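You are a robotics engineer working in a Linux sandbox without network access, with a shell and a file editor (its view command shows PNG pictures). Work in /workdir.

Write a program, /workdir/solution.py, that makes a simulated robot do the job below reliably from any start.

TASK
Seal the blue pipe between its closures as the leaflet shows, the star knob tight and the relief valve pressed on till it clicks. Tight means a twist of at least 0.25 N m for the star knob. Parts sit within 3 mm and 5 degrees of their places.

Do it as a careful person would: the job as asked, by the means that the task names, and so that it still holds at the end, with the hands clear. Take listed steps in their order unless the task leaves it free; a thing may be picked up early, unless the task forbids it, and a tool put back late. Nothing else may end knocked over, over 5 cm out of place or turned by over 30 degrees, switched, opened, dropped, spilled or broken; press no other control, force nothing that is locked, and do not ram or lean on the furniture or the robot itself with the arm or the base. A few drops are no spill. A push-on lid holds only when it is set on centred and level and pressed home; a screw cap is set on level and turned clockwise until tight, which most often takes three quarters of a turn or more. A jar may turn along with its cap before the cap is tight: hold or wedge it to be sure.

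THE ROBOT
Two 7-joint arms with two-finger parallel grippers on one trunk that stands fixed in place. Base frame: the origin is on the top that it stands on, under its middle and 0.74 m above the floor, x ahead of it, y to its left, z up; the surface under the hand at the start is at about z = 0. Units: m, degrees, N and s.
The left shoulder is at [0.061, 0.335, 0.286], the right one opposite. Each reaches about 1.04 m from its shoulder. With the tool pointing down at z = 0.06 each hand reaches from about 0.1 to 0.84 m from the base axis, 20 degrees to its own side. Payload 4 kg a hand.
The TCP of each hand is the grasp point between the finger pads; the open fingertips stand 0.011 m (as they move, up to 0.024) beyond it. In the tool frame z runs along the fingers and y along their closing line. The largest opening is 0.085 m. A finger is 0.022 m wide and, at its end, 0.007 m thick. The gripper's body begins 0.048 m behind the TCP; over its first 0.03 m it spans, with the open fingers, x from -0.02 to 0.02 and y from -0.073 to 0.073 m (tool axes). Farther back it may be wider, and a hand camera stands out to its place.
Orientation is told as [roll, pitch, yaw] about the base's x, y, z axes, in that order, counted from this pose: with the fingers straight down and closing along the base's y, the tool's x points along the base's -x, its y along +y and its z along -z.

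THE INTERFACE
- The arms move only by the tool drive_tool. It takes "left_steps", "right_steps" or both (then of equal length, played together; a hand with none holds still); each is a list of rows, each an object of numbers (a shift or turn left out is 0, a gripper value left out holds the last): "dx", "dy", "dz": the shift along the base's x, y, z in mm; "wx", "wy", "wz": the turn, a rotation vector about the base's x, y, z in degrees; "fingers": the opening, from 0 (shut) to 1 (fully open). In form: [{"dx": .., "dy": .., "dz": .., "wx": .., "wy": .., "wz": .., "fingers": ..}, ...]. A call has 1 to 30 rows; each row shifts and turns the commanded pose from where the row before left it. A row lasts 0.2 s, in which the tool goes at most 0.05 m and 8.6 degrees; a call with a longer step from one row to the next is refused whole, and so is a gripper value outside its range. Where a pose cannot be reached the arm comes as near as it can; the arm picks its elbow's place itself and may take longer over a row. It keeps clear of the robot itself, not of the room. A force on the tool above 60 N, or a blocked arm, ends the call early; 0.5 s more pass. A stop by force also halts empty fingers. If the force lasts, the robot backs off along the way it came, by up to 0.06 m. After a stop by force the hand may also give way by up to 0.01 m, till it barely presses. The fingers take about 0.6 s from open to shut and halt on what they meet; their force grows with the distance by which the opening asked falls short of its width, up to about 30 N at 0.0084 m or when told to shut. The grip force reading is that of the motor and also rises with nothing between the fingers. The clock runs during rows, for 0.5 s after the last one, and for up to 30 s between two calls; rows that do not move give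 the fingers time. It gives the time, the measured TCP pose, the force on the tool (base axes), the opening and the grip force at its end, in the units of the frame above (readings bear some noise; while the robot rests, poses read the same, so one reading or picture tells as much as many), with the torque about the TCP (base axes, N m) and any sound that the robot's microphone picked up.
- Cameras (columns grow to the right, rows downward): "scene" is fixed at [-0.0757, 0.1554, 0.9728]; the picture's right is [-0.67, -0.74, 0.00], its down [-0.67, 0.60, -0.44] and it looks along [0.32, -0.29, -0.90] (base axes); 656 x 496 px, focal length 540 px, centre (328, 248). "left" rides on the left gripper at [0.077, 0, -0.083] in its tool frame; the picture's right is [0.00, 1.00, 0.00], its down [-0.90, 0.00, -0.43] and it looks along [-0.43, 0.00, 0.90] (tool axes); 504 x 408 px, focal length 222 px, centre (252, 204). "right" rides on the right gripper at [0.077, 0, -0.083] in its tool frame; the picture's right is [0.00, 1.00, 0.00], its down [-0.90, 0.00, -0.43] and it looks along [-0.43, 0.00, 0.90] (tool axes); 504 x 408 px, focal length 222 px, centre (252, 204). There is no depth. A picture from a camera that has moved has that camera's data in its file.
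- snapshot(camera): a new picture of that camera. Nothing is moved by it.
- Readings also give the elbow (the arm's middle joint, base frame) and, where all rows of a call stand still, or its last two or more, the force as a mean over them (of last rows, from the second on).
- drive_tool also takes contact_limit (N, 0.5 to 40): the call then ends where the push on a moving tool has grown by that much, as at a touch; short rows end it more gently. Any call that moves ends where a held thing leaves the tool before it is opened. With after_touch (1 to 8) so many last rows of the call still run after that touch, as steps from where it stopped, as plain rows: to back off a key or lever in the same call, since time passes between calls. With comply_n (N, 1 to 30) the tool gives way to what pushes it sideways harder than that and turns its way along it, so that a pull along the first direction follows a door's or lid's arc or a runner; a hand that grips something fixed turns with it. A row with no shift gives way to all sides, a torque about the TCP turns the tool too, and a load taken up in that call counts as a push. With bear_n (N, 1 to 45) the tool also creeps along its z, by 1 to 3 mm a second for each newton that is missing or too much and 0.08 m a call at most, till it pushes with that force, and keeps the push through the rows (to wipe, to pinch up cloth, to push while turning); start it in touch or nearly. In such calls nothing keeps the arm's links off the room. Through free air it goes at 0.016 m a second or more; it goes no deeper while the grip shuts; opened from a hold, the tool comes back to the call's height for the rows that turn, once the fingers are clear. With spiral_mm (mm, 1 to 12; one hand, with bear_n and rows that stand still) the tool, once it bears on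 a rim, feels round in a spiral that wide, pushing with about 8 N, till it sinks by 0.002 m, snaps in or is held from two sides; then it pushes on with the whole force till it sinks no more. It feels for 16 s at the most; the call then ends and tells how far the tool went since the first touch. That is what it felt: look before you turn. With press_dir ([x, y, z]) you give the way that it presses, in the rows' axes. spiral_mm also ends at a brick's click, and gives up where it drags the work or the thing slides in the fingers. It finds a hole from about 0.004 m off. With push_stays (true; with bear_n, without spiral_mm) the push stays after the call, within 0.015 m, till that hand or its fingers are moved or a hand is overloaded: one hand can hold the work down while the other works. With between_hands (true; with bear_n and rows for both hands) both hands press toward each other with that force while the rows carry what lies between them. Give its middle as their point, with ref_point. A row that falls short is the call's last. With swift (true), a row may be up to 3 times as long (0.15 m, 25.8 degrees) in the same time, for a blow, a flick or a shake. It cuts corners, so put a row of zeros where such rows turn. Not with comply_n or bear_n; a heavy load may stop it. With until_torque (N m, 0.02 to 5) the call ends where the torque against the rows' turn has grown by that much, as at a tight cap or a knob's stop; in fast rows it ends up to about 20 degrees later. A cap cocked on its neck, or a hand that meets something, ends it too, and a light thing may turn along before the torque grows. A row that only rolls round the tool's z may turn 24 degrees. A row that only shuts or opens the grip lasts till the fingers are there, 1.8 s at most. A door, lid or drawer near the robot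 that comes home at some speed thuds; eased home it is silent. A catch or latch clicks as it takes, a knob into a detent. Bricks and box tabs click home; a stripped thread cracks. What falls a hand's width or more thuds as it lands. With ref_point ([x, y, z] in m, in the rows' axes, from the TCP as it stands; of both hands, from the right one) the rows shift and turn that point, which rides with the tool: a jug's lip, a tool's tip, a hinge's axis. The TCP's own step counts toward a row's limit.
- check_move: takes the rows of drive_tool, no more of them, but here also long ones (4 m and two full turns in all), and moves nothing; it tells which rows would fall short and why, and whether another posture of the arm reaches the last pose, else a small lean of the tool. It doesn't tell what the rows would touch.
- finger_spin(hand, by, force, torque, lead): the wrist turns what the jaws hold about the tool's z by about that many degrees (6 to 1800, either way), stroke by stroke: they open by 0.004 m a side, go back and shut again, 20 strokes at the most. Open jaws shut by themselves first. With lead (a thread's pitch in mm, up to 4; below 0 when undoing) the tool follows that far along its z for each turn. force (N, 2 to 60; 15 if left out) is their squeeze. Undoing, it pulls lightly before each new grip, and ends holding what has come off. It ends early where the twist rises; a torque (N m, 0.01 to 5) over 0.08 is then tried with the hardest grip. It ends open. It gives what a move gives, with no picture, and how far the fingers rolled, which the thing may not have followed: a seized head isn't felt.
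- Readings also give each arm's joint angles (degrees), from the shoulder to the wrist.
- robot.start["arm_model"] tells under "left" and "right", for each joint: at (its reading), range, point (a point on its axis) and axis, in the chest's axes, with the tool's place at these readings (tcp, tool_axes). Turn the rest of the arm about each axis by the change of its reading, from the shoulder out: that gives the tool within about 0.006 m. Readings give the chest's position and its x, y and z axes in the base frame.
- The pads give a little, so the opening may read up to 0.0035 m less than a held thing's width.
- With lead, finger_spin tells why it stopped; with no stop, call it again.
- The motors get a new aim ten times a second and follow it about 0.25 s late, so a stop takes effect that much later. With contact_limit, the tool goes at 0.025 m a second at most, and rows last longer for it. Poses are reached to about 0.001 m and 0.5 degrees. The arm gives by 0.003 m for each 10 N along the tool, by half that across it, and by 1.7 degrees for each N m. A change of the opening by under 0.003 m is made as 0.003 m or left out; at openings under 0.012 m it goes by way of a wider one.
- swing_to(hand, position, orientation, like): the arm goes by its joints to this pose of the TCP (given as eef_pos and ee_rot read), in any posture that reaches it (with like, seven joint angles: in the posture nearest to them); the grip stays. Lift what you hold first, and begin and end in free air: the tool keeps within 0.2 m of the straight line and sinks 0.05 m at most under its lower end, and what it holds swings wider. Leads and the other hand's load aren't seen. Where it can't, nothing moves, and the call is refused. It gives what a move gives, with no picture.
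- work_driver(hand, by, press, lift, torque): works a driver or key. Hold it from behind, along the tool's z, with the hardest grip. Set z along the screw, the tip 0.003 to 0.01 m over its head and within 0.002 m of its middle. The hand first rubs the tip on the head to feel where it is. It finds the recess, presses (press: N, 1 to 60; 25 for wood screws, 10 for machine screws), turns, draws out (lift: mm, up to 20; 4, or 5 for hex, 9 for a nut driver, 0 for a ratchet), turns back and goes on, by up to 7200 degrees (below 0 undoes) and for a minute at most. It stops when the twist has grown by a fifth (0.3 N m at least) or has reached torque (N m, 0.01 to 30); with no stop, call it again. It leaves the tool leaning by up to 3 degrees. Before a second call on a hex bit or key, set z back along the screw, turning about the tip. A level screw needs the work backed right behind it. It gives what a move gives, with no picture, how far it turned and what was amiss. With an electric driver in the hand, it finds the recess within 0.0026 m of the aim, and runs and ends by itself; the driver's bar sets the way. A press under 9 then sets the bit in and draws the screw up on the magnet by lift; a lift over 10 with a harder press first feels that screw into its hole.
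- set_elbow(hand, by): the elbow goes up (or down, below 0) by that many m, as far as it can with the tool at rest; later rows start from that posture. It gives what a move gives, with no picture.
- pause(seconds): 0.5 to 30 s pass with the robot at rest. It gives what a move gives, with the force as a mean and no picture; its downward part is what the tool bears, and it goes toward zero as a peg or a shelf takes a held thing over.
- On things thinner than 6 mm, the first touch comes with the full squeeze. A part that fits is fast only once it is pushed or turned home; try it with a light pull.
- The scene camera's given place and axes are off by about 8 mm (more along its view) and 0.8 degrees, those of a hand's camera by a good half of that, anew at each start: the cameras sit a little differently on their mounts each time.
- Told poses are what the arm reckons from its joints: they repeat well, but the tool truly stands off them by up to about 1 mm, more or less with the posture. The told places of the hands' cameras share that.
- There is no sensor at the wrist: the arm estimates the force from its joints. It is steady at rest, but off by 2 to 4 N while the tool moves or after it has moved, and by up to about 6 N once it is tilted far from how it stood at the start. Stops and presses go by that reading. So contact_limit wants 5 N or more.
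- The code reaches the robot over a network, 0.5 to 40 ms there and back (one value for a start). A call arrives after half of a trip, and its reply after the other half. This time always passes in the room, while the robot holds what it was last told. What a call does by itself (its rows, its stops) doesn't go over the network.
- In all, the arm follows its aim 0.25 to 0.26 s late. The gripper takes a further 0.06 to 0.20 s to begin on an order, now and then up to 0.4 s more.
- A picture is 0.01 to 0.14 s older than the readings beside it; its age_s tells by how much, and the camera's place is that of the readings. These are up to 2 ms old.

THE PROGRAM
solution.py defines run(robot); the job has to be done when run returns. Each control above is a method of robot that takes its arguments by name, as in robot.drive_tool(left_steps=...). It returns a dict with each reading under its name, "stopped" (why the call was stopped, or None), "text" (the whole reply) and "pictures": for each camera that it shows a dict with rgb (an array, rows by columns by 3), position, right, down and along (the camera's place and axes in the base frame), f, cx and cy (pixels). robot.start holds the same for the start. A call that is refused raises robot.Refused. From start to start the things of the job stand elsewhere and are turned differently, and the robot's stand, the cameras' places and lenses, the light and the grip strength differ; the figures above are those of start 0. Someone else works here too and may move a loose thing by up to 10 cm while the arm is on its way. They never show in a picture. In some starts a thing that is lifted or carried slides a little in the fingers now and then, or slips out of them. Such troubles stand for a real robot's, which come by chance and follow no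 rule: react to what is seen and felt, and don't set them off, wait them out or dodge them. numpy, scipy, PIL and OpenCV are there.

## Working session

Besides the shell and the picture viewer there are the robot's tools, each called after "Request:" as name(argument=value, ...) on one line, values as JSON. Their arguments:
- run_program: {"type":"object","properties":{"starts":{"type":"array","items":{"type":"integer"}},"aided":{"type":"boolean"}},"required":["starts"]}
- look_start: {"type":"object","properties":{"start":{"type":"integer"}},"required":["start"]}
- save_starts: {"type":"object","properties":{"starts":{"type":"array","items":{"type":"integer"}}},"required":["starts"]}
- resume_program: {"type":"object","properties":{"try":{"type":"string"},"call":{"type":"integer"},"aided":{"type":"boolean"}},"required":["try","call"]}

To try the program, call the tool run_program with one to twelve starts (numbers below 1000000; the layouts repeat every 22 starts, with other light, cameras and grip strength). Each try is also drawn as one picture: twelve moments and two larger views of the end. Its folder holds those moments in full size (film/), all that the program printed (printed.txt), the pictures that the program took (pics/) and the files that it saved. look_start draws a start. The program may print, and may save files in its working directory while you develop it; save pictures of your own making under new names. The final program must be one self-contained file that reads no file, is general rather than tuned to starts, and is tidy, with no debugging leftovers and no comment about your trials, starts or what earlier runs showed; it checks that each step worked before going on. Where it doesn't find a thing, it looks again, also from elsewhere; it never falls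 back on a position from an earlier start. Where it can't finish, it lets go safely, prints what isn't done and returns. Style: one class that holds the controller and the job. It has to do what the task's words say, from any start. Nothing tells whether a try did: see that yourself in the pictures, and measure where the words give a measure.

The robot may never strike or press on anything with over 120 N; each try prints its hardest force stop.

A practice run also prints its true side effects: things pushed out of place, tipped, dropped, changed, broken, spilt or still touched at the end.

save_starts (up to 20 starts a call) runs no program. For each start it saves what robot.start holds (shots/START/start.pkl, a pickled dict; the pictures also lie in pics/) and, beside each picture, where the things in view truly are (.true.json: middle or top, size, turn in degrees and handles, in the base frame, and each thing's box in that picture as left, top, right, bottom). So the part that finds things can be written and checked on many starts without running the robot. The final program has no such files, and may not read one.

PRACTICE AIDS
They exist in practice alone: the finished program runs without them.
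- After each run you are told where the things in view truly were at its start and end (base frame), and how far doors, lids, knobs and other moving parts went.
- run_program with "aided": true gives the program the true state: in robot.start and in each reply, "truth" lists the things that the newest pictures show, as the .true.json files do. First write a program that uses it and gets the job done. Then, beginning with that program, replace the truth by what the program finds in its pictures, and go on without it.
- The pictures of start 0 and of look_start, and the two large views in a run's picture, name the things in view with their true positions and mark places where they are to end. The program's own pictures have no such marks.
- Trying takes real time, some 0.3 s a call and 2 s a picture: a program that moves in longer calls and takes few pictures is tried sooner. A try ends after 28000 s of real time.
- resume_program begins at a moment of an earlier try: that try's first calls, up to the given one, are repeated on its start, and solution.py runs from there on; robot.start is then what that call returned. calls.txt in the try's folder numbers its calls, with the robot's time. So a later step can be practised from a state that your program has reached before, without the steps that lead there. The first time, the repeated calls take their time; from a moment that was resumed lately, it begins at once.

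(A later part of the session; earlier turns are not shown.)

Request:
run_program(starts=[4,5,9,13,6,19,15,20], aided=true)

```text
start 4: the program ran to its end; ended at 570 s after 238 calls; force stops 0; side effects: none; picture: runs/021_start4/film.png
truly, at the start (base frame, m): bottom closure middle [0.145, -0.063, 0.094], turned -101.0 degrees; pipe seal middle [0.055, 0.118, 0.008], turned 10.0 degrees; filler core middle [0.265, 0.109, 0.065], turned -69.0 degrees; test pipe middle [0.163, 0.187, 0.06], turned -89.0 degrees; pipe seal middle [0.003, -0.163, 0.008], turned -103.0 degrees; top closure middle [0.165, -0.39, 0.01], turned -113.0 degrees; star knob middle [0.2, -0.26, 0.012], turned 99.0 degrees; relief valve middle [0.355, -0.338, 0.011], turned -138.0 degrees; leaflet middle [0.477, 0.038, 0.133], turned -76.0 degrees; core peg middle [0.265, 0.109, 0.016], turned -69.0 degrees; reagent bottle middle [0.59, -0.54, 0.078], turned -105.0 degrees; retain box middle [0.59, -0.72, 0.038], turned -93.0 degrees
truly, at the end (base frame, m): bottom closure middle [0.146, -0.062, 0.094], turned -100.0 degrees; pipe seal middle [0.151, -0.041, 0.028], turned 12.0 degrees; test pipe middle [0.151, -0.04, 0.088], turned 31.0 degrees; top closure middle [0.15, -0.041, 0.162], turned -82.0 degrees; star knob middle [0.15, -0.04, 0.183], turned 62.0 degrees; relief valve middle [0.136, -0.119, 0.048], turned 2.0 degrees; leaflet middle [0.477, 0.038, 0.133], turned -76.0 degrees; core peg middle [0.265, 0.109, 0.016], turned -69.0 degrees
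.4 (rest 33.5)
    557.6 r drive 1x{'fingers': 0.39}  -> [ 149.8 -123.2   73.1] [0.0, -55.1, 165.0] F [0.0, 0.1, 2.0] w 33.3 0.0 
   LOOK 71 right 0.0s plate q0.54 s0.63 u2.8 [142.1 -60.9] yaw-99.7 e[-3.9  1.1 -0.5]
         peg[263. 110.] p0 q0.93 l0.15 u1.8
      SEAT relief valve foot 33.9 (rest 33.5, home 28.0) q0.71 s1.00 [-0.5 -0.1] tilt 1  e[-1.8  0.4 -0.1] T5
    558.6 r drive 2x{'dz': 24.39}  -> [ 149.9 -123.5  122.4] [-0.1, -54.9, 165.0] F [-0.5, 0.6, -0.5] w 33.3 0.0 
    559.7 r drive 1x{'fingers': 0.0}  -> [ 150.1 -123.4  121. ] [0.0, -55.0, 165.0] F [-1.1, 0.8, 0.2] w 0.0 25.5 
    560.5 r drive 1x{'dx': -2.05, 'dy': 1.11, 'dz': -18.11, 'wx': 0.03, 'wy': 0.1}  -> [ 147.3 -121.9  103.7] [0.0, -55.1, 165.0] F [-0.9, 0.0, 1.9] w 0.0 26.2 
    561.2 r drive 1x{'dx': 0.75, 'dy': -0.39, 'dz': -0.81}  -> [ 148.9 -122.   103. ] [0.0, -55.0, 165.0] F [-1.7, 0.0, 1.3] w 0.0 25.6 
      joints [  1.3  49.6 -30.5 122.3 -16.6  55.7 -31.4]
    562.8 r drive 7x{'dx': -0.12, 'dy': -0.04, 'dz': -3.87, 'wy': 0.01} {'contact_limit': 22} -> [ 147.5 -122.4   94.5] [0.4, -55.6, 164.9] F [-0.3, -0.8, 0.4] w 0.0 25.4 ["stopped in row 6 (right hand): the force on the tool changed by as much as was asked; the commanded pose now lies on the row's line, as far along as the tool got"]
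    564.3 r drive 6x{'dx': 0.09, 'dy': 0.02, 'dz': -3.77, 'wx': 0.01, 'wy': -0.09, 'wz': -0.04} {'contact_limit': 30} -> [ 148.8 -122.1   91.6] [0.0, -55.3, 164.9] F [-0.6, -1.0, 1.8] w 0.0 25.8 ['heard: snap', "stopped in row 5 (right hand): the force on the tool changed by as much as was asked; the commanded pose now lies on the row's line, as far along as the tool got"]
    565.0 r drive 1x{'dx': -0.75, 'dy': -0.19, 'dz': 25.29, 'wx': -0.05, 'wy': -0.19, 'wz': 0.1}  -> [ 148.4 -122.6  116.3] [-0.2, -54.4, 165.0] F [-0.8, -0.4, -0.3] w 0.0 25.8 
    566.5 r drive 1x{'fingers': 1.0}  -> [ 147.3 -122.3  116.8] [-0.1, -54.5, 165.0] F [-0.4, -0.3, 0.4] w 85.2 0.0 
   LOOK 72 right 0.0s plate q0.53 s0.69 u1.8 [143.2 -61.2] yaw-99.5 e[-2.8  0.8 -0.5]
         peg[263. 110.] p0 q0.93 l0.15 u1.8
      SEAT relief valve foot 28.1 (rest 33.5, home 28.0) q0.74 s1.00 [ 0.2 -0.3] tilt 1  e[-2.2  0.3  0.1] T1
    568.7 r drive 8x{'dz': 18.63}  -> [ 147.7 -122.7  265.7] [-0.1, -54.3, 164.9] F [-0.4, -0.1, 0.3] w 85.2 0.0 
    569.9 r drive 3x{'dz': 26.67}  -> [ 147.9 -122.6  346.1] [-0.2, -54.2, 164.9] F [-1.6, 0.7, 0.6] w 85.2 0.1 
The pipe is sealed, the star knob is tight and the relief valve is on.

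start 5: the program ran to its end; ended at 227 s after 34 calls; force stops 0; side effects: none; picture: runs/021_start5/film.png
truly, at the start (base frame, m): bottom closure middle [0.172, 0.024, 0.094], turned -76.0 degrees; pipe seal middle [0.035, 0.15, 0.008], turned -109.0 degrees; filler core middle [0.221, 0.171, 0.065], turned -86.0 degrees; test pipe middle [0.158, 0.341, 0.06], turned -49.0 degrees; pipe seal middle [0.058, -0.095, 0.008], turned -60.0 degrees; top closure middle [0.011, -0.196, 0.01], turned 5.0 degrees; star knob middle [0.3, -0.117, 0.012], turned -115.0 degrees; relief valve middle [0.136, -0.115, 0.011], turned 151.0 degrees; leaflet middle [0.43, 0.18, 0.133], turned -102.0 degrees; reagent bottle middle [0.54, -0.39, 0.078], turned -105.0 degrees; core peg middle [0.221, 0.171, 0.016], turned -86.0 degrees
truly, at the end (base frame, m): bottom closure middle [0.172, 0.024, 0.094], turned -76.0 degrees; pipe seal middle [0.041, 0.132, 0.008], turned 154.0 degrees; filler core middle [0.221, 0.171, 0.065], turned -86.0 degrees; test pipe middle [0.158, 0.341, 0.06], turned -49.0 degrees; pipe seal middle [0.058, -0.095, 0.008], turned -60.0 degrees; top closure middle [0.011, -0.196, 0.01], turned 5.0 degrees; star knob middle [0.3, -0.117, 0.012], turned -115.0 degrees; relief valve middle [0.136, -0.115, 0.011], turned 151.0 degrees; core peg middle [0.221, 0.171, 0.016], turned -86.0 degrees; leaflet middle [0.43, 0.18, 0.133], turned -102.0 degrees
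  pipe[158. 337.] p0 q0.93 l0.15 u2.8 | seal[ 58. -97.] p180 q0.91 l0.15 u2.1 | knob[ 301. -119.] p0 q0.89 l0.15 u1.9 | seal[ 42. 131.] p180 q0.88 l0.04 u1.8 | closure[  12. -197.] p0 q0.89 l0.15 u3.2 | valve[ 136. -117.] p89 q0.79 l0.13 u1.9 | peg[221. 170.] p0 q0.75 l0.15 u1.7 | core[221. 168.] p0 q0.63 l0.15 u1.9
STEP lower seal 47.6
  PLAN lower seal [ 58.2 -96.9   8. ] none None
  PLAN lower seal [ 41.9 130.8   8. ] none None
  PLAN lower seal [ 58.2 -96.9   8. ] none None
  PLAN lower seal [ 41.9 130.8   8. ] none None
  PLAN lower seal [ 58.2 -96.9   8. ] none None
  PLAN lower seal [ 41.9 130.8   8. ] none None
  PLAN lower seal [ 58.2 -96.9   8. ] none None
  PLAN lower seal [ 41.9 130.8   8. ] none None
Setback: no hand can take the lower seal
   LOOK 15 scene 0.3s noplate [(0.0, 0.0)]
         pipe[158. 337.] p0 q0.93 l0.15 u2.8 | seal[ 58. -97.] p180 q0.91 l0.15 u2.1 | knob[ 301. -119.] p0 q0.89 l0.15 u1.9 | seal[ 42. 131.] p180 q0.88 l0.04 u1.8 | closure[  12. -197.] p0 q0.89 l0.15 u3.2 | valve[ 136. -117.] p89 q0.79 l0.13 u1.9 | peg[221. 170.] p0 q0.75 l0.15 u1.7 | core[221. 168.] p0 q0.63 l0.15 u1.9
STEP lower seal 47.6
  PLAN lower seal [ 58.2 -96.9   8. ] none None
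  PLAN lower seal [ 41.9 130.8   8. ] none None
  PLAN lower seal [ 58.2 -96.9   8. ] none None
  PLAN lower seal [ 41.9 130.8   8. ] none None
  PLAN lower seal [ 58.2 -96.9   8. ] none None
  PLAN lower seal [ 41.9 130.8   8. ] none None
  PLAN lower seal [ 58.2 -96.9   8. ] none None
  PLAN lower seal [ 41.9 130.8   8. ] none None
  PLAN lower seal [ 58.2 -96.9   8. ] none None
  PLAN lower seal [ 41.9 130.8   8. ] none None
Setback: no hand can take the lower seal
   LOOK 16 scene 0.3s noplate [(0.0, 0.0)]
         pipe[158. 337.] p0 q0.93 l0.15 u2.8 | seal[ 58. -97.] p180 q0.91 l0.15 u2.1 | knob[ 301. -119.] p0 q0.89 l0.15 u1.9 | seal[ 42. 131.] p180 q0.88 l0.04 u1.8 | closure[  12. -197.] p0 q0.89 l0.15 u3.2 | valve[ 136. -117.] p89 q0.79 l0.13 u1.9 | peg[221. 170.] p0 q0.75 l0.15 u1.7 | core[221. 168.] p0 q0.63 l0.15 u1.9
   LOOK 17 scene 0.3s noplate [(0.0, 0.0)]
         pipe[158. 337.] p0 q0.93 l0.15 u2.8 | seal[ 58. -97.] p180 q0.91 l0.15 u2.1 | knob[ 301. -119.] p0 q0.89 l0.15 u1.9 | seal[ 42. 131.] p180 q0.88 l0.04 u1.8 | closure[  12. -197.] p0 q0.89 l0.15 u3.2 | valve[ 136. -117.] p89 q0.79 l0.13 u1.9 | peg[221. 170.] p0 q0.75 l0.15 u1.7 | core[221. 168.] p0 q0.63 l0.15 u1.9
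Not done: lower seal, filler core, pipe, upper seal, top closure, star knob, relief valve

start 9: the program ran to its end; ended at 544 s after 224 calls; force stops 0; side effects: none; picture: runs/021_start9/film.png
truly, at the start (base frame, m): bottom closure middle [0.201, -0.037, 0.094], turned -73.0 degrees; pipe seal middle [0.146, 0.215, 0.008], turned -68.0 degrees; filler core middle [0.275, 0.179, 0.065], turned -82.0 degrees; test pipe middle [0.168, 0.318, 0.06], turned -110.0 degrees; pipe seal middle [0.085, -0.16, 0.008], turned -77.0 degrees; top closure middle [0.165, -0.265, 0.01], turned -115.0 degrees; star knob middle [0.183, -0.167, 0.012], turned -65.0 degrees; relief valve middle [0.328, -0.145, 0.011], turned 148.0 degrees; leaflet middle [0.491, 0.04, 0.133], turned -96.0 degrees; reagent bottle middle [0.59, -0.44, 0.078], turned -105.0 degrees; core peg middle [0.275, 0.179, 0.016], turned -82.0 degrees
truly, at the end (base frame, m): bottom closure middle [0.2, -0.037, 0.094], turned -73.0 degrees; pipe seal middle [0.194, -0.017, 0.028], turned 4.0 degrees; test pipe middle [0.194, -0.017, 0.088], turned -65.0 degrees; top closure middle [0.195, -0.017, 0.162], turned -133.0 degrees; star knob middle [0.194, -0.016, 0.183], turned -94.0 degrees; relief valve middle [0.217, -0.093, 0.048], turned -46.0 degrees; leaflet middle [0.491, 0.04, 0.133], turned -96.0 degrees; core peg middle [0.275, 0.179, 0.016], turned -82.0 degrees
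rce on the tool changed by as much as was asked; the commanded pose now lies on the row's line, as far along as the tool got"]
      foot 33.8 (rest 33.5)
    532.1 r drive 1x{'fingers': 0.39}  -> [ 228.8 -105.    68.1] [-0.3, -65.0, 135.2] F [0.2, 1.2, 1.2] w 33.6 0.0 
   LOOK 73 right 0.0s plate q0.49 s0.82 u5.7 [196. -33.] yaw-73.4 e[-4.   4.  -0.5]
         peg[275. 178.] p0 q0.82 l0.15 u2.4
      SEAT relief valve foot 33.7 (rest 33.5, home 28.0) q0.65 s1.00 [-0.3  0.5] tilt 0  e[ 0.  -0.1 -0.3] T1
    533.1 r drive 2x{'dz': 25.48}  -> [ 228.6 -106.1  119.6] [-0.3, -64.8, 135.2] F [1.2, -0.2, -0.7] w 33.6 0.1 
    534.3 r drive 1x{'fingers': 0.0}  -> [ 228.7 -106.   119.5] [0.9, -64.9, 134.1] F [1.5, -0.2, 0.0] w 0.0 25.2 
    535.0 r drive 1x{'dx': 1.25, 'dy': -0.3, 'dz': -19.45, 'wx': 0.43, 'wy': -0.29, 'wz': 0.01}  -> [ 229.8 -106.1   99.2] [-1.3, -65.3, 136.1] F [1.8, 1.0, 0.1] w 0.0 25.3 
    535.8 r drive 1x{'dx': 0.15, 'dy': -0.2, 'dz': 0.85, 'wx': -0.51, 'wy': 0.08, 'wz': 0.01}  -> [ 229.5 -106.4  100.7] [0.1, -64.7, 134.8] F [1.1, 1.3, -0.2] w 0.0 24.8 
    536.5 r drive 1x{'dx': 0.45, 'dy': 0.1, 'dz': -0.65, 'wx': 0.33, 'wy': 0.09, 'wz': 0.04}  -> [ 230.7 -105.4  100.5] [-0.1, -65.2, 135.0] F [1.2, 0.6, 0.0] w 0.0 25.6 
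      joints [  3.4  52.4  -0.5 120.9 -46.6  69.4  -5.6]
    538.4 r drive 7x{'dx': -0.11, 'dy': -0.13, 'dz': -3.92, 'wx': -0.01, 'wy': -0.03} {'contact_limit': 22} -> [ 229.6 -105.9   88.2] [-0.5, -65.8, 135.4] F [1.8, 1.3, 3.3] w 0.0 20.5 ['heard: snap', "stopped in row 7 (right hand): the force on the tool changed by as much as was asked; the commanded pose now lies on the row's line, as far along as the tool got"]
    539.2 r drive 1x{'dx': 0.35, 'dy': -0.4, 'dz': 25.85, 'wx': -0.62, 'wy': -0.51, 'wz': -0.02}  -> [ 230.2 -107.4  114. ] [-0.2, -64.2, 135.1] F [0.8, 0.7, -0.8] w 0.0 24.9 
    540.5 r drive 1x{'fingers': 1.0}  -> [ 230.3 -107.3  113.7] [-0.2, -64.2, 135.1] F [0.9, 0.6, -1.2] w 85.1 0.0 
   LOOK 74 right 0.1s plate q0.66 s0.83 u2.6 [198.6 -36.1] yaw-73.1 e[-1.4  0.9 -0.5]
         peg[275. 178.] p0 q0.82 l0.15 u2.4
      SEAT relief valve foot 27.5 (rest 33.5, home 28.0) q0.63 s1.00 [0.  0.3] tilt 0  e[ 0.4 -0.4 -0.5]
    543.2 r drive 9x{'dz': 19.27}  -> [ 230.4 -106.5  287.8] [-0.2, -64.1, 135.1] F [0.6, 1.3, 0.1] w 85.1 0.1 
    544.3 r drive 3x{'dz': 26.67}  -> [ 230.5 -107.1  368.1] [-0.3, -63.9, 135.1] F [0.9, 1.2, -0.6] w 85.1 0.0 
The pipe is sealed, the star knob is tight and the relief valve is on.

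start 13: the program ran to its end; ended at 541 s after 220 calls; force stops 0; side effects: none; picture: runs/021_start13/film.png
truly, at the start (base frame, m): bottom closure middle [0.222, 0.289, 0.094], turned -115.0 degrees; pipe seal middle [0.197, 0.451, 0.008], turned -101.0 degrees; filler core middle [0.253, 0.541, 0.065], turned -103.0 degrees; test pipe middle [0.059, 0.543, 0.06], turned -96.0 degrees; pipe seal middle [0.143, 0.155, 0.008], turned -104.0 degrees; top closure middle [0.101, 0.026, 0.01], turned -78.0 degrees; star knob middle [0.229, 0.161, 0.012], turned -97.0 degrees; relief valve middle [0.353, 0.087, 0.011], turned -16.0 degrees; leaflet middle [0.477, 0.379, 0.133], turned -72.0 degrees; reagent bottle middle [0.59, -0.14, 0.078], turned -105.0 degrees; core peg middle [0.253, 0.541, 0.016], turned -103.0 degrees
truly, at the end (base frame, m): bottom closure middle [0.222, 0.289, 0.094], turned -115.0 degrees; pipe seal middle [0.231, 0.309, 0.028], turned -85.0 degrees; filler core middle [0.232, 0.31, 0.077], turned -119.0 degrees; test pipe middle [0.231, 0.31, 0.088], turned 159.0 degrees; pipe seal middle [0.231, 0.309, 0.148], turned -165.0 degrees; top closure middle [0.232, 0.309, 0.162], turned -169.0 degrees; star knob middle [0.232, 0.309, 0.183], turned 160.0 degrees; relief valve middle [0.198, 0.237, 0.048], turned -44.0 degrees; leaflet middle [0.477, 0.379, 0.133], turned -72.0 degrees; core peg middle [0.253, 0.541, 0.016], turned -103.0 degrees
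5.0, -44.9] F [0.9, 0.3, -0.6] w 20.8 27.9 
      foot 54.6 (rest 33.5)
   LOOK 70 right 0.1s plate q0.62 s0.54 u1.8 [222.6 289.6] yaw-114.6 e[ 0.6  0.6 -0.5] | HELD q[0.46, 0.49, 0.44, 0.25, 0.39, 0.37, 0.53] s0.55 d[0.1 0.2 0.1] r[-0.   0.  -0.1] e[-0.1  0.2  0.7] T1 now e[-0.1 -0.   0.6] T1
      joints [ 29.1  63.3 -26.7  94.5 -61.4  48.7 144.2]
    529.2 r drive 6x{'dx': 0.1, 'dy': -0.02, 'dz': -4.35, 'wx': -0.01, 'wy': 0.01} {'contact_limit': 10} -> [210.6 223.9  67.8] [0.3, 65.4, -44.6] F [0.8, -0.6, 7.0] w 20.8 27.8 
      foot 33.8 (rest 33.5)
    530.6 r drive 1x{'fingers': 0.39}  -> [210.6 223.9  67.7] [0.2, 65.4, -44.7] F [1.6, 1.1, 0.1] w 34.1 0.1 
   LOOK 71 right 0.0s plate q0.65 s0.49 u1.9 [222.6 289.7] yaw-114.7 e[ 0.6  0.7 -0.5]
         peg[253. 541.] p0 q0.88 l0.15 u2.0
      SEAT relief valve foot 35.2 (rest 33.5, home 28.0) q0.67 s1.00 [-0.1 -0.5] tilt 1  e[ 0.3 -0.5  1.2] T1
    531.6 r drive 2x{'dz': 25.61}  -> [211.3 223.2 114.6] [-0.6, 64.7, -45.5] F [0.7, 1.7, -1.6] w 34.1 0.1 
    532.7 r drive 1x{'fingers': 0.0}  -> [211.6 223.5 114.3] [-0.5, 64.7, -45.4] F [1.1, 2.0, -1.7] w 0.0 22.4 
    533.6 r drive 1x{'dx': -0.51, 'dy': 0.77, 'dz': -14.37, 'wx': 0.7, 'wy': 0.29, 'wz': 0.07}  -> [211.3 225.   99.9] [0.3, 65.4, -44.6] F [0.4, 1.2, -0.3] w 0.0 22.7 
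      joints [ 29.1  62.2 -26.7  94.4 -61.2  49.6 143.2]
    535.8 r drive 7x{'dx': -0.03, 'dy': -0.1, 'dz': -3.85} {'contact_limit': 22} -> [211.  224.9  88.1] [0.4, 66.6, -44.3] F [1.8, 1.9, 1.2] w 0.0 22.7 ['heard: snap', "stopped in row 7 (right hand): the force on the tool changed by as much as was asked; the commanded pose now lies on the row's line, as far along as the tool got"]
    536.5 r drive 1x{'dx': 0.09, 'dy': -0.63, 'dz': 25.83, 'wx': -0.9, 'wy': -0.8, 'wz': -0.22}  -> [210.9 223.7 113.5] [0.2, 64.7, -44.9] F [1.4, 1.8, -1.3] w 0.0 22.3 
    537.9 r drive 1x{'fingers': 1.0}  -> [211.  223.4 113.9] [0.3, 64.7, -44.9] F [1.7, 1.5, -0.3] w 85.3 0.0 
   LOOK 72 right 0.0s plate q0.68 s0.65 u1.7 [222.9 289.4] yaw-114.6 e[ 0.9  0.4 -0.5]
         peg[253. 541.] p0 q0.88 l0.15 u2.0
      SEAT relief valve foot 30.4 (rest 33.5, home 28.0) q0.77 s1.00 [-0.3 -0.3] tilt 1  e[ 0.4 -0.6  2.4] T2
    539.9 r drive 7x{'dz': 19.54}  -> [211.2 223.6 250.3] [0.3, 64.5, -44.8] F [0.5, 1.9, -1.8] w 85.3 0.1 
    541.0 r drive 3x{'dz': 26.67}  -> [211.5 223.3 330.6] [0.3, 64.5, -44.9] F [0.2, 3.5, -2.2] w 85.3 0.0 
The pipe is sealed, the star knob is tight and the relief valve is on.

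start 6: the program ran to its end; ended at 503 s after 203 calls; force stops 0; side effects: none; picture: runs/021_start6/film.png
truly, at the start (base frame, m): bottom closure middle [0.193, 0.079, 0.094], turned -68.0 degrees; pipe seal middle [0.04, 0.133, 0.008], turned 25.0 degrees; filler core middle [0.246, 0.294, 0.065], turned -119.0 degrees; test pipe middle [0.233, 0.401, 0.06], turned 28.0 degrees; pipe seal middle [0.145, -0.093, 0.008], turned -112.0 degrees; top closure middle [0.13, -0.168, 0.01], turned -104.0 degrees; star knob middle [0.242, -0.108, 0.012], turned -99.0 degrees; relief valve middle [0.335, -0.104, 0.011], turned 68.0 degrees; leaflet middle [0.471, 0.124, 0.133], turned -89.0 degrees; reagent bottle middle [0.59, -0.34, 0.078], turned -105.0 degrees; core peg middle [0.246, 0.294, 0.016], turned -119.0 degrees
truly, at the end (base frame, m): bottom closure middle [0.194, 0.08, 0.094], turned -67.0 degrees; pipe seal middle [0.186, 0.1, 0.028], turned 12.0 degrees; test pipe middle [0.186, 0.1, 0.088], turned 58.0 degrees; top closure middle [0.185, 0.101, 0.162], turned -88.0 degrees; star knob middle [0.185, 0.1, 0.183], turned -122.0 degrees; relief valve middle [0.216, 0.027, 0.048], turned -43.0 degrees; leaflet middle [0.471, 0.124, 0.133], turned -89.0 degrees; core peg middle [0.246, 0.293, 0.016], turned -119.0 degrees
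t hand): the force on the tool changed by as much as was asked; the commanded pose now lies on the row's line, as far along as the tool got"]
      foot 34.1 (rest 33.5)
    491.5 r drive 1x{'fingers': 0.39}  -> [228.1  14.1  68.4] [-0.3, 65.3, -45.3] F [-1.5, -1.2, 1.2] w 33.7 0.1 
   LOOK 65 right 0.0s plate q0.61 s0.44 u2.3 [193.1  80.6] yaw-66.6 e[-0.9  0.6 -0.5]
         peg[245. 293.] p0 q0.87 l0.15 u1.7
      SEAT relief valve foot 34.3 (rest 33.5, home 28.0) q0.69 s1.00 [-0.1 -0.3] tilt 1  e[0.3 0.  0.3] T1
    492.5 r drive 2x{'dz': 25.28}  -> [228.7  13.8 119.4] [-0.4, 65.0, -45.5] F [-1.2, -1.5, -2.4] w 33.7 0.1 
    493.6 r drive 1x{'fingers': 0.0}  -> [228.7  13.9 119.5] [-0.4, 65.0, -45.5] F [-0.8, -1.5, -2.2] w 0.0 27.1 
    494.4 r drive 1x{'dx': 0.37, 'dy': -0.28, 'dz': -19.54, 'wx': 0.24, 'wy': 0.18, 'wz': 0.11}  -> [228.9  14.   99.3] [-0.3, 65.6, -45.4] F [0.2, -0.3, 1.7] w 0.0 26.7 
    495.1 r drive 1x{'dx': 0.17, 'dy': -0.38, 'dz': 0.66, 'wx': -0.21, 'wy': -0.21, 'wz': 0.1}  -> [229.3  14.2 100.7] [-0.2, 65.0, -44.8] F [2.0, -0.9, 0.2] w 0.0 27.3 
    495.8 r drive 1x{'dx': -0.23, 'dy': -0.58, 'dz': -0.74, 'wx': 0.18, 'wy': 0.24, 'wz': -0.41}  -> [228.6  12.5  99.5] [-0.4, 65.6, -45.5] F [1.9, 0.7, 0.5] w 0.0 27.1 
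      joints [ 19.8  53.5  -1.9 116.1 118.4 -68.8 -11. ]
    497.8 r drive 7x{'dx': 0.07, 'dy': 0.16, 'dz': -3.79, 'wx': -0.03, 'wy': -0.03, 'wz': 0.02} {'contact_limit': 22} -> [229.3  14.1  88.2] [0.1, 65.7, -44.9] F [0.4, -1.1, 2.8] w 0.0 24.2 ['heard: snap', "stopped in row 7 (right hand): the force on the tool changed by as much as was asked; the commanded pose now lies on the row's line, as far along as the tool got"]
    498.5 r drive 1x{'dx': -0.23, 'dy': -0.48, 'dz': 25.76, 'wx': -0.4, 'wy': -0.16, 'wz': -0.04}  -> [228.4  13.1 114.2] [-0.1, 64.6, -45.1] F [1.6, -1.2, -1.3] w 0.0 27.5 
    500.0 r drive 1x{'fingers': 1.0}  -> [228.3  13.2 113.9] [-1.0, 64.7, -45.9] F [1.5, -0.5, -1.1] w 85.1 0.1 
   LOOK 66 right 0.0s plate q0.66 s0.83 u1.3 [193.3  80.7] yaw-66.7 e[-0.7  0.7 -0.5]
         peg[245. 293.] p0 q0.87 l0.15 u1.7
      SEAT relief valve foot 28.9 (rest 33.5, home 28.0) q0.63 s1.00 [-0.3 -0.5] tilt 1  e[-0.1 -0.1  0.9]
    502.1 r drive 7x{'dz': 19.59}  -> [229.1  12.5 251.5] [-1.0, 64.5, -45.9] F [0.0, 1.2, -1.9] w 85.1 0.1 
    503.3 r drive 3x{'dz': 26.67}  -> [229.   13.  331.7] [-1.0, 64.6, -45.8] F [0.3, -0.9, -2.3] w 85.1 0.0 
The pipe is sealed, the star knob is tight and the relief valve is on.

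start 19: the program ran to its end; ended at 675 s after 339 calls; force stops 0; side effects: none; picture: runs/021_start19/film.png
truly, at the start (base frame, m): 
truly, at the end (base frame, m): bottom closure middle [0.256, 0.311, 0.094], turned 127.0 degrees; pipe seal middle [0.268, 0.294, 0.028], turned -142.0 degrees; test pipe middle [0.268, 0.293, 0.088], turned -123.0 degrees; pipe seal middle [0.269, 0.293, 0.148], turned -117.0 degrees; top closure middle [0.269, 0.294, 0.162], turned -99.0 degrees; star knob middle [0.269, 0.294, 0.183], turned -126.0 degrees; relief valve middle [0.221, 0.358, 0.048], turned 78.0 degrees; core peg middle [0.26, 0.528, 0.016], turned -118.0 degrees; leaflet middle [0.546, 0.362, 0.133], turned -85.0 degrees
0.2 -0.2  0.2] r[ 0.2 -0.  -0.2] e[-0.8  0.4  0.4] T1 now e[-0.6  0.5  0.7] T1
      joints [-83.2  50.9 -29.7 126.5  -8.   54.4 -29.2]
    663.9 l drive 5x{'dx': -0.03, 'dy': -0.1, 'dz': -4.65, 'wx': -0.04, 'wy': -0.03} {'contact_limit': 10} -> [220.7 373.9  71.9] [-0.1, -55.1, -90.1] F [-2.1, -2.4, 0.0] w 21.5 34.8 ["stopped in row 5 (left hand): the force on the tool changed by as much as was asked; the commanded pose now lies on the row's line, as far along as the tool got"]
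      foot 34.2 (rest 33.5)
    664.9 l drive 1x{'fingers': 0.39}  -> [221.2 374.8  71.5] [-0.1, -55.1, -90.1] F [-3.4, -2.6, 2.3] w 33.1 0.1 
   LOOK 109 left 0.0s plate q0.61 s0.75 u3.8 [256.  307.6] yaw126.9 e[ 0.  -3.4 -0.5]
         peg[260. 528.] p0 q0.87 l0.15 u1.8
      SEAT relief valve foot 33.7 (rest 33.5, home 28.0) q0.77 s1.00 [ 0.5 -0.5] tilt 0  e[-0.2  0.4 -0.3] T1
    665.9 l drive 2x{'dz': 25.19}  -> [220.6 374.6 122.4] [-0.1, -54.9, -90.0] F [-2.6, -0.2, 0.3] w 33.1 0.0 
    667.0 l drive 1x{'fingers': 0.0}  -> [220.4 374.8 122.6] [-0.1, -55.0, -90.0] F [-1.5, -0.9, -0.1] w 0.0 26.0 
    667.8 l drive 1x{'dx': -0.01, 'dy': -1.09, 'dz': -19.71, 'wx': -0.1, 'wz': -0.1}  -> [219.9 373.9 102.7] [-0.3, -55.5, -89.9] F [-1.2, -2.6, 4.2] w 0.0 26.2 
      joints [-83.   49.  -29.3 126.5  -9.6  56.6 -28.2]
    669.6 l drive 7x{'dx': 0.07, 'dy': -0.03, 'dz': -3.83, 'wx': 0.06, 'wy': -0.02, 'wz': -0.01} {'contact_limit': 22} -> [220.4 373.6  91. ] [0.3, -55.5, -90.4] F [0.1, -1.4, 4.6] w 0.0 25.1 ['heard: snap', "stopped in row 7 (left hand): the force on the tool changed by as much as was asked; the commanded pose now lies on the row's line, as far along as the tool got"]
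    670.4 l drive 1x{'dx': -0.01, 'dy': 0.11, 'dz': 25.89, 'wx': 0.4, 'wy': 0.23, 'wz': -0.03}  -> [220.5 373.6 116.6] [-0.8, -54.4, -89.4] F [-2.1, -1.2, 0.1] w 0.0 25.8 
    671.9 l drive 1x{'fingers': 1.0}  -> [220.5 373.7 116.2] [-0.8, -54.5, -89.4] F [-1.7, -1.6, 0.2] w 85.3 0.0 
   LOOK 110 left 0.0s plate q0.58 s0.81 u2.2 [255.5 308.4] yaw126.8 e[-0.5 -2.6 -0.5]
         peg[260. 528.] p0 q0.87 l0.15 u1.8
      SEAT relief valve foot 27.4 (rest 33.5, home 28.0) q0.74 s1.00 [-0.1  0.2] tilt 0  e[-0.4 -3.  -0.6]
    674.1 l drive 8x{'dz': 18.75}  -> [221.  373.8 266.9] [-0.8, -54.2, -89.4] F [-3.0, -1.1, 0.1] w 85.3 0.1 
    675.3 l drive 3x{'dz': 26.67}  -> [220.5 374.2 346.7] [-0.7, -54.1, -89.4] F [-2.3, -2.2, 0.0] w 85.3 0.2 
The pipe is sealed, the star knob is tight and the relief valve is on.

start 15: the program ran to its end; ended at 611 s after 282 calls; force stops 0; side effects: none; picture: runs/021_start15/film.png
truly, at the start (base frame, m): 
truly, at the end (base frame, m): bottom closure middle [0.237, 0.347, 0.094], turned -7.0 degrees; pipe seal middle [0.216, 0.35, 0.028], turned -30.0 degrees; test pipe middle [0.216, 0.35, 0.088], turned -95.0 degrees; top closure middle [0.216, 0.35, 0.162], turned -159.0 degrees; star knob middle [0.216, 0.349, 0.183], turned -116.0 degrees; relief valve middle [0.295, 0.34, 0.048], turned -143.0 degrees; core peg middle [0.281, 0.46, 0.016], turned -95.0 degrees; leaflet middle [0.506, 0.237, 0.133], turned -89.0 degrees
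29.9, 134.9] F [-1.4, 0.3, -1.0] w 33.5 0.1 
   LOOK 88 right 0.0s plate q0.68 s0.72 u2.0 [237.5 347.4] yaw-6.6 e[ 0.5  0.4 -0.5]
         *peg[282. 460.] p0 q0.78 l0.15 u2.6
      SEAT relief valve foot 37.2 (rest 33.5, home 28.0) q0.74 s1.00 [0.3 0.4] tilt 2  e[ 1.3 -0.8  0.2] T6
    596.8 r drive 2x{'dz': 19.2}  -> [299.4 337.2 119.7] [0.0, -29.9, 134.9] F [-1.7, 1.4, -0.7] w 33.5 0.1 
    598.0 r drive 1x{'fingers': 0.0}  -> [298.9 336.7 119.6] [0.1, -29.9, 134.9] F [-1.1, 1.9, -0.5] w 0.0 25.2 
    598.6 r drive 1x{'dx': 0.02, 'dy': 0.31, 'dz': -12.19}  -> [299.  337.1 109. ] [0.1, -29.9, 134.9] F [-0.4, 0.7, 0.5] w 0.0 24.9 
    599.4 r drive 1x{'dx': -0.08, 'dy': -0.09, 'dz': -1.59}  -> [298.7 336.7 106.4] [0.1, -29.9, 134.9] F [-1.2, 1.2, 0.3] w 0.0 25.2 
    600.1 r drive 1x{'dx': 0.22, 'dy': 0.31, 'dz': 1.01}  -> [298.8 336.7 107.1] [0.1, -29.9, 134.9] F [-1.0, 1.3, 0.0] w 0.0 24.9 
      joints [ 58.4  60.4   1.2  51.6 -33.6  65.  -89.2]
    602.0 r drive 7x{'dx': 0.02, 'dy': 0.04, 'dz': -3.81} {'contact_limit': 22} -> [300.7 341.7  99.6] [-0.9, -30.5, 135.5] F [-1.3, -2.3, 21.2] w 0.0 24.9 
    604.2 r drive 6x{'dx': -0.3, 'dy': -0.78, 'dz': -3.87, 'wx': -0.17, 'wy': 0.03, 'wz': -0.02} {'contact_limit': 30} -> [303.2 344.4  99.4] [-1.7, -30.8, 135.7] F [0.2, -1.3, 1.5] w 0.0 25.1 ['stops so far: 1', 'stopped in row 6 (right hand): the arm was blocked (hand on something outside); the commanded pose is now the measured one']
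    606.3 r drive 8x{'dx': -0.54, 'dy': -0.92, 'dz': -3.5, 'wx': -0.22, 'wy': 0.06, 'wz': 0.01} {'contact_limit': 40} -> [303.2 341.6  93.8] [-1.7, -30.6, 135.5] F [0.4, -2.0, 25.2] w 0.0 21.3 ['heard: snap', 'stops so far: 1']
    607.2 r drive 1x{'dx': -4.28, 'dy': -4.59, 'dz': 27.61, 'wx': -1.6, 'wy': 0.6, 'wz': 0.31}  -> [295.5 332.4  98.8] [1.7, -28.9, 134.1] F [-0.4, 0.5, 0.3] w 0.0 24.9 ['stops so far: 1']
    608.7 r drive 1x{'fingers': 1.0}  -> [295.  332.1  98. ] [1.8, -28.9, 134.1] F [-0.7, -0.2, 1.1] w 85.3 0.0 ['stops so far: 1']
   LOOK 89 right 0.0s plate q0.64 s0.73 u1.9 [237.3 347.7] yaw-6.6 e[ 0.3  0.7 -0.5]
         *peg[282. 461.] p0 q0.83 l0.15 u2.1
      SEAT relief valve foot 27.7 (rest 33.5, home 28.0) q0.77 s1.00 [-0.2 -0.4] tilt 2  e[-0.3  0.6 -0.3] T2
    610.8 r drive 8x{'dz': 19.08}  -> [295.1 332.1 250.2] [1.8, -28.8, 134.1] F [-0.5, -0.6, -1.2] w 85.3 0.1 ['stops so far: 1']
Setback: something is in the way of the right hand
The pipe is sealed, the star knob is tight and the relief valve is on.

start 20: the program ran to its end; ended at 682 s after 274 calls; force stops 0; side effects: none; picture: runs/021_start20/film.png
truly, at the start (base frame, m): bottom closure middle [0.149, -0.198, 0.094], turned 19.0 degrees; pipe seal middle [0.208, -0.058, 0.008], turned -16.0 degrees; filler core middle [0.284, 0.053, 0.065], turned -91.0 degrees; test pipe middle [0.134, 0.154, 0.06], turned -61.0 degrees; pipe seal middle [0.02, -0.208, 0.008], turned -100.0 degrees; top closure middle [0.08, -0.438, 0.01], turned -120.0 degrees; star knob middle [0.148, -0.328, 0.012], turned -89.0 degrees; relief valve middle [0.247, -0.474, 0.011], turned -46.0 degrees; reagent bottle middle [0.54, -0.59, 0.078], turned -105.0 degrees; leaflet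 middle [0.456, -0.067, 0.133], turned -98.0 degrees; retain box middle [0.54, -0.77, 0.038], turned -93.0 degrees; core peg middle [0.284, 0.053, 0.016], turned -91.0 degrees
truly, at the end (base frame, m): bottom closure middle [0.149, -0.198, 0.094], turned 19.0 degrees; pipe seal middle [0.128, -0.206, 0.028], turned -1.0 degrees; test pipe middle [0.128, -0.206, 0.088], turned 73.0 degrees; top closure middle [0.128, -0.205, 0.162], turned -1.0 degrees; star knob middle [0.128, -0.206, 0.183], turned -145.0 degrees; relief valve middle [0.204, -0.18, 0.048], turned 91.0 degrees; leaflet middle [0.456, -0.067, 0.133], turned -98.0 degrees; core peg middle [0.284, 0.053, 0.016], turned -91.0 degrees
0.44, 0.44, 0.4, 0.48, 0.46, 0.61] s0.59 d[-0.1 -0.1 -0.1] r[-0.  0. -0.] e[-0.5 -0.2  1. ] now e[-0.6 -0.3  1. ]
      joints [  91.6   52.9   31.1  108.1   -0.1   74.2 -149.9]
    671.5 r drive 6x{'dx': -0.01, 'dy': 0.06, 'dz': -4.43, 'wx': -0.03, 'wy': 0.01} {'contact_limit': 10} -> [ 203.2 -162.3   71.9] [-0.5, 55.4, 89.4] F [1.3, 1.5, 0.0] w 20.9 33.5 ["stopped in row 6 (right hand): the force on the tool changed by as much as was asked; the commanded pose now lies on the row's line, as far along as the tool got"]
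      foot 34.5 (rest 33.5)
    672.4 r drive 1x{'fingers': 0.39}  -> [ 203.2 -162.3   72. ] [-0.5, 55.4, 89.4] F [1.1, 1.3, 1.1] w 33.8 0.0 
   LOOK 77 right 0.0s plate q0.70 s0.37 u2.4 [ 148.2 -198.5] yaw19.1 e[-0.8 -0.5 -0.5]
         peg[283.  53.] p0 q0.95 l0.15 u1.4
      SEAT relief valve foot 35.3 (rest 33.5, home 28.0) q0.52 s1.00 [-0.2 -0.6] tilt 3  e[-0.9 -0.6  2.3]
    673.4 r drive 2x{'dz': 24.9}  -> [ 203.3 -161.7  122.8] [-0.5, 55.0, 89.5] F [0.4, 1.1, 0.4] w 33.8 0.0 
    674.5 r drive 1x{'fingers': 0.0}  -> [ 203.3 -161.7  122.6] [-0.5, 55.1, 89.5] F [0.5, 1.0, 0.7] w 0.0 27.3 
    675.3 r drive 1x{'dx': -0.02, 'dy': -2.4, 'dz': -19.79, 'wx': -0.3, 'wz': -0.1}  -> [ 202.8 -164.5  102.2] [-0.5, 55.3, 89.4] F [0.3, 0.7, 0.5] w 0.0 27.2 
      joints [  92.2   52.1   31.8  108.2    0.2   75.4 -149.8]
    677.1 r drive 7x{'dx': 0.07, 'dy': 0.06, 'dz': -3.77, 'wx': -0.01} {'contact_limit': 22} -> [ 203.2 -164.3   90.7] [-0.5, 55.8, 89.3] F [-1.5, 0.7, 3.3] w 0.0 27.1 ['heard: snap', "stopped in row 7 (right hand): the force on the tool changed by as much as was asked; the commanded pose now lies on the row's line, as far along as the tool got"]
    677.9 r drive 1x{'dx': 0.08, 'dy': 0.2, 'dz': 26.11, 'wx': 0.4, 'wz': 0.1}  -> [ 203.4 -164.1  117. ] [-0.5, 54.8, 89.3] F [-0.6, 1.8, 0.3] w 0.0 27.5 
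    679.2 r drive 1x{'fingers': 1.0}  -> [ 203.4 -164.1  116.7] [-0.6, 54.8, 89.3] F [-0.9, 1.7, 0.2] w 85.1 0.1 
   LOOK 78 right 0.0s plate q0.71 s0.60 u1.7 [ 148.1 -198.2] yaw19.0 e[-0.9 -0.2 -0.5]
         peg[283.  53.] p0 q0.95 l0.15 u1.4
      SEAT relief valve foot 31.2 (rest 33.5, home 28.0) q0.61 s1.00 [ 0.2 -0.2] tilt 2  e[-0.8  0.5  3.2]
    681.2 r drive 7x{'dz': 18.92}  -> [ 203.5 -163.3  249.1] [-0.6, 55.1, 89.4] F [-0.2, 3.3, 0.2] w 85.1 0.1 
    682.3 r drive 3x{'dz': 26.67}  -> [ 204.2 -163.7  329.5] [-0.5, 54.8, 89.5] F [1.1, 1.3, 0.8] w 85.1 0.0 
The pipe is sealed, the star knob is tight and the relief valve is on.
```

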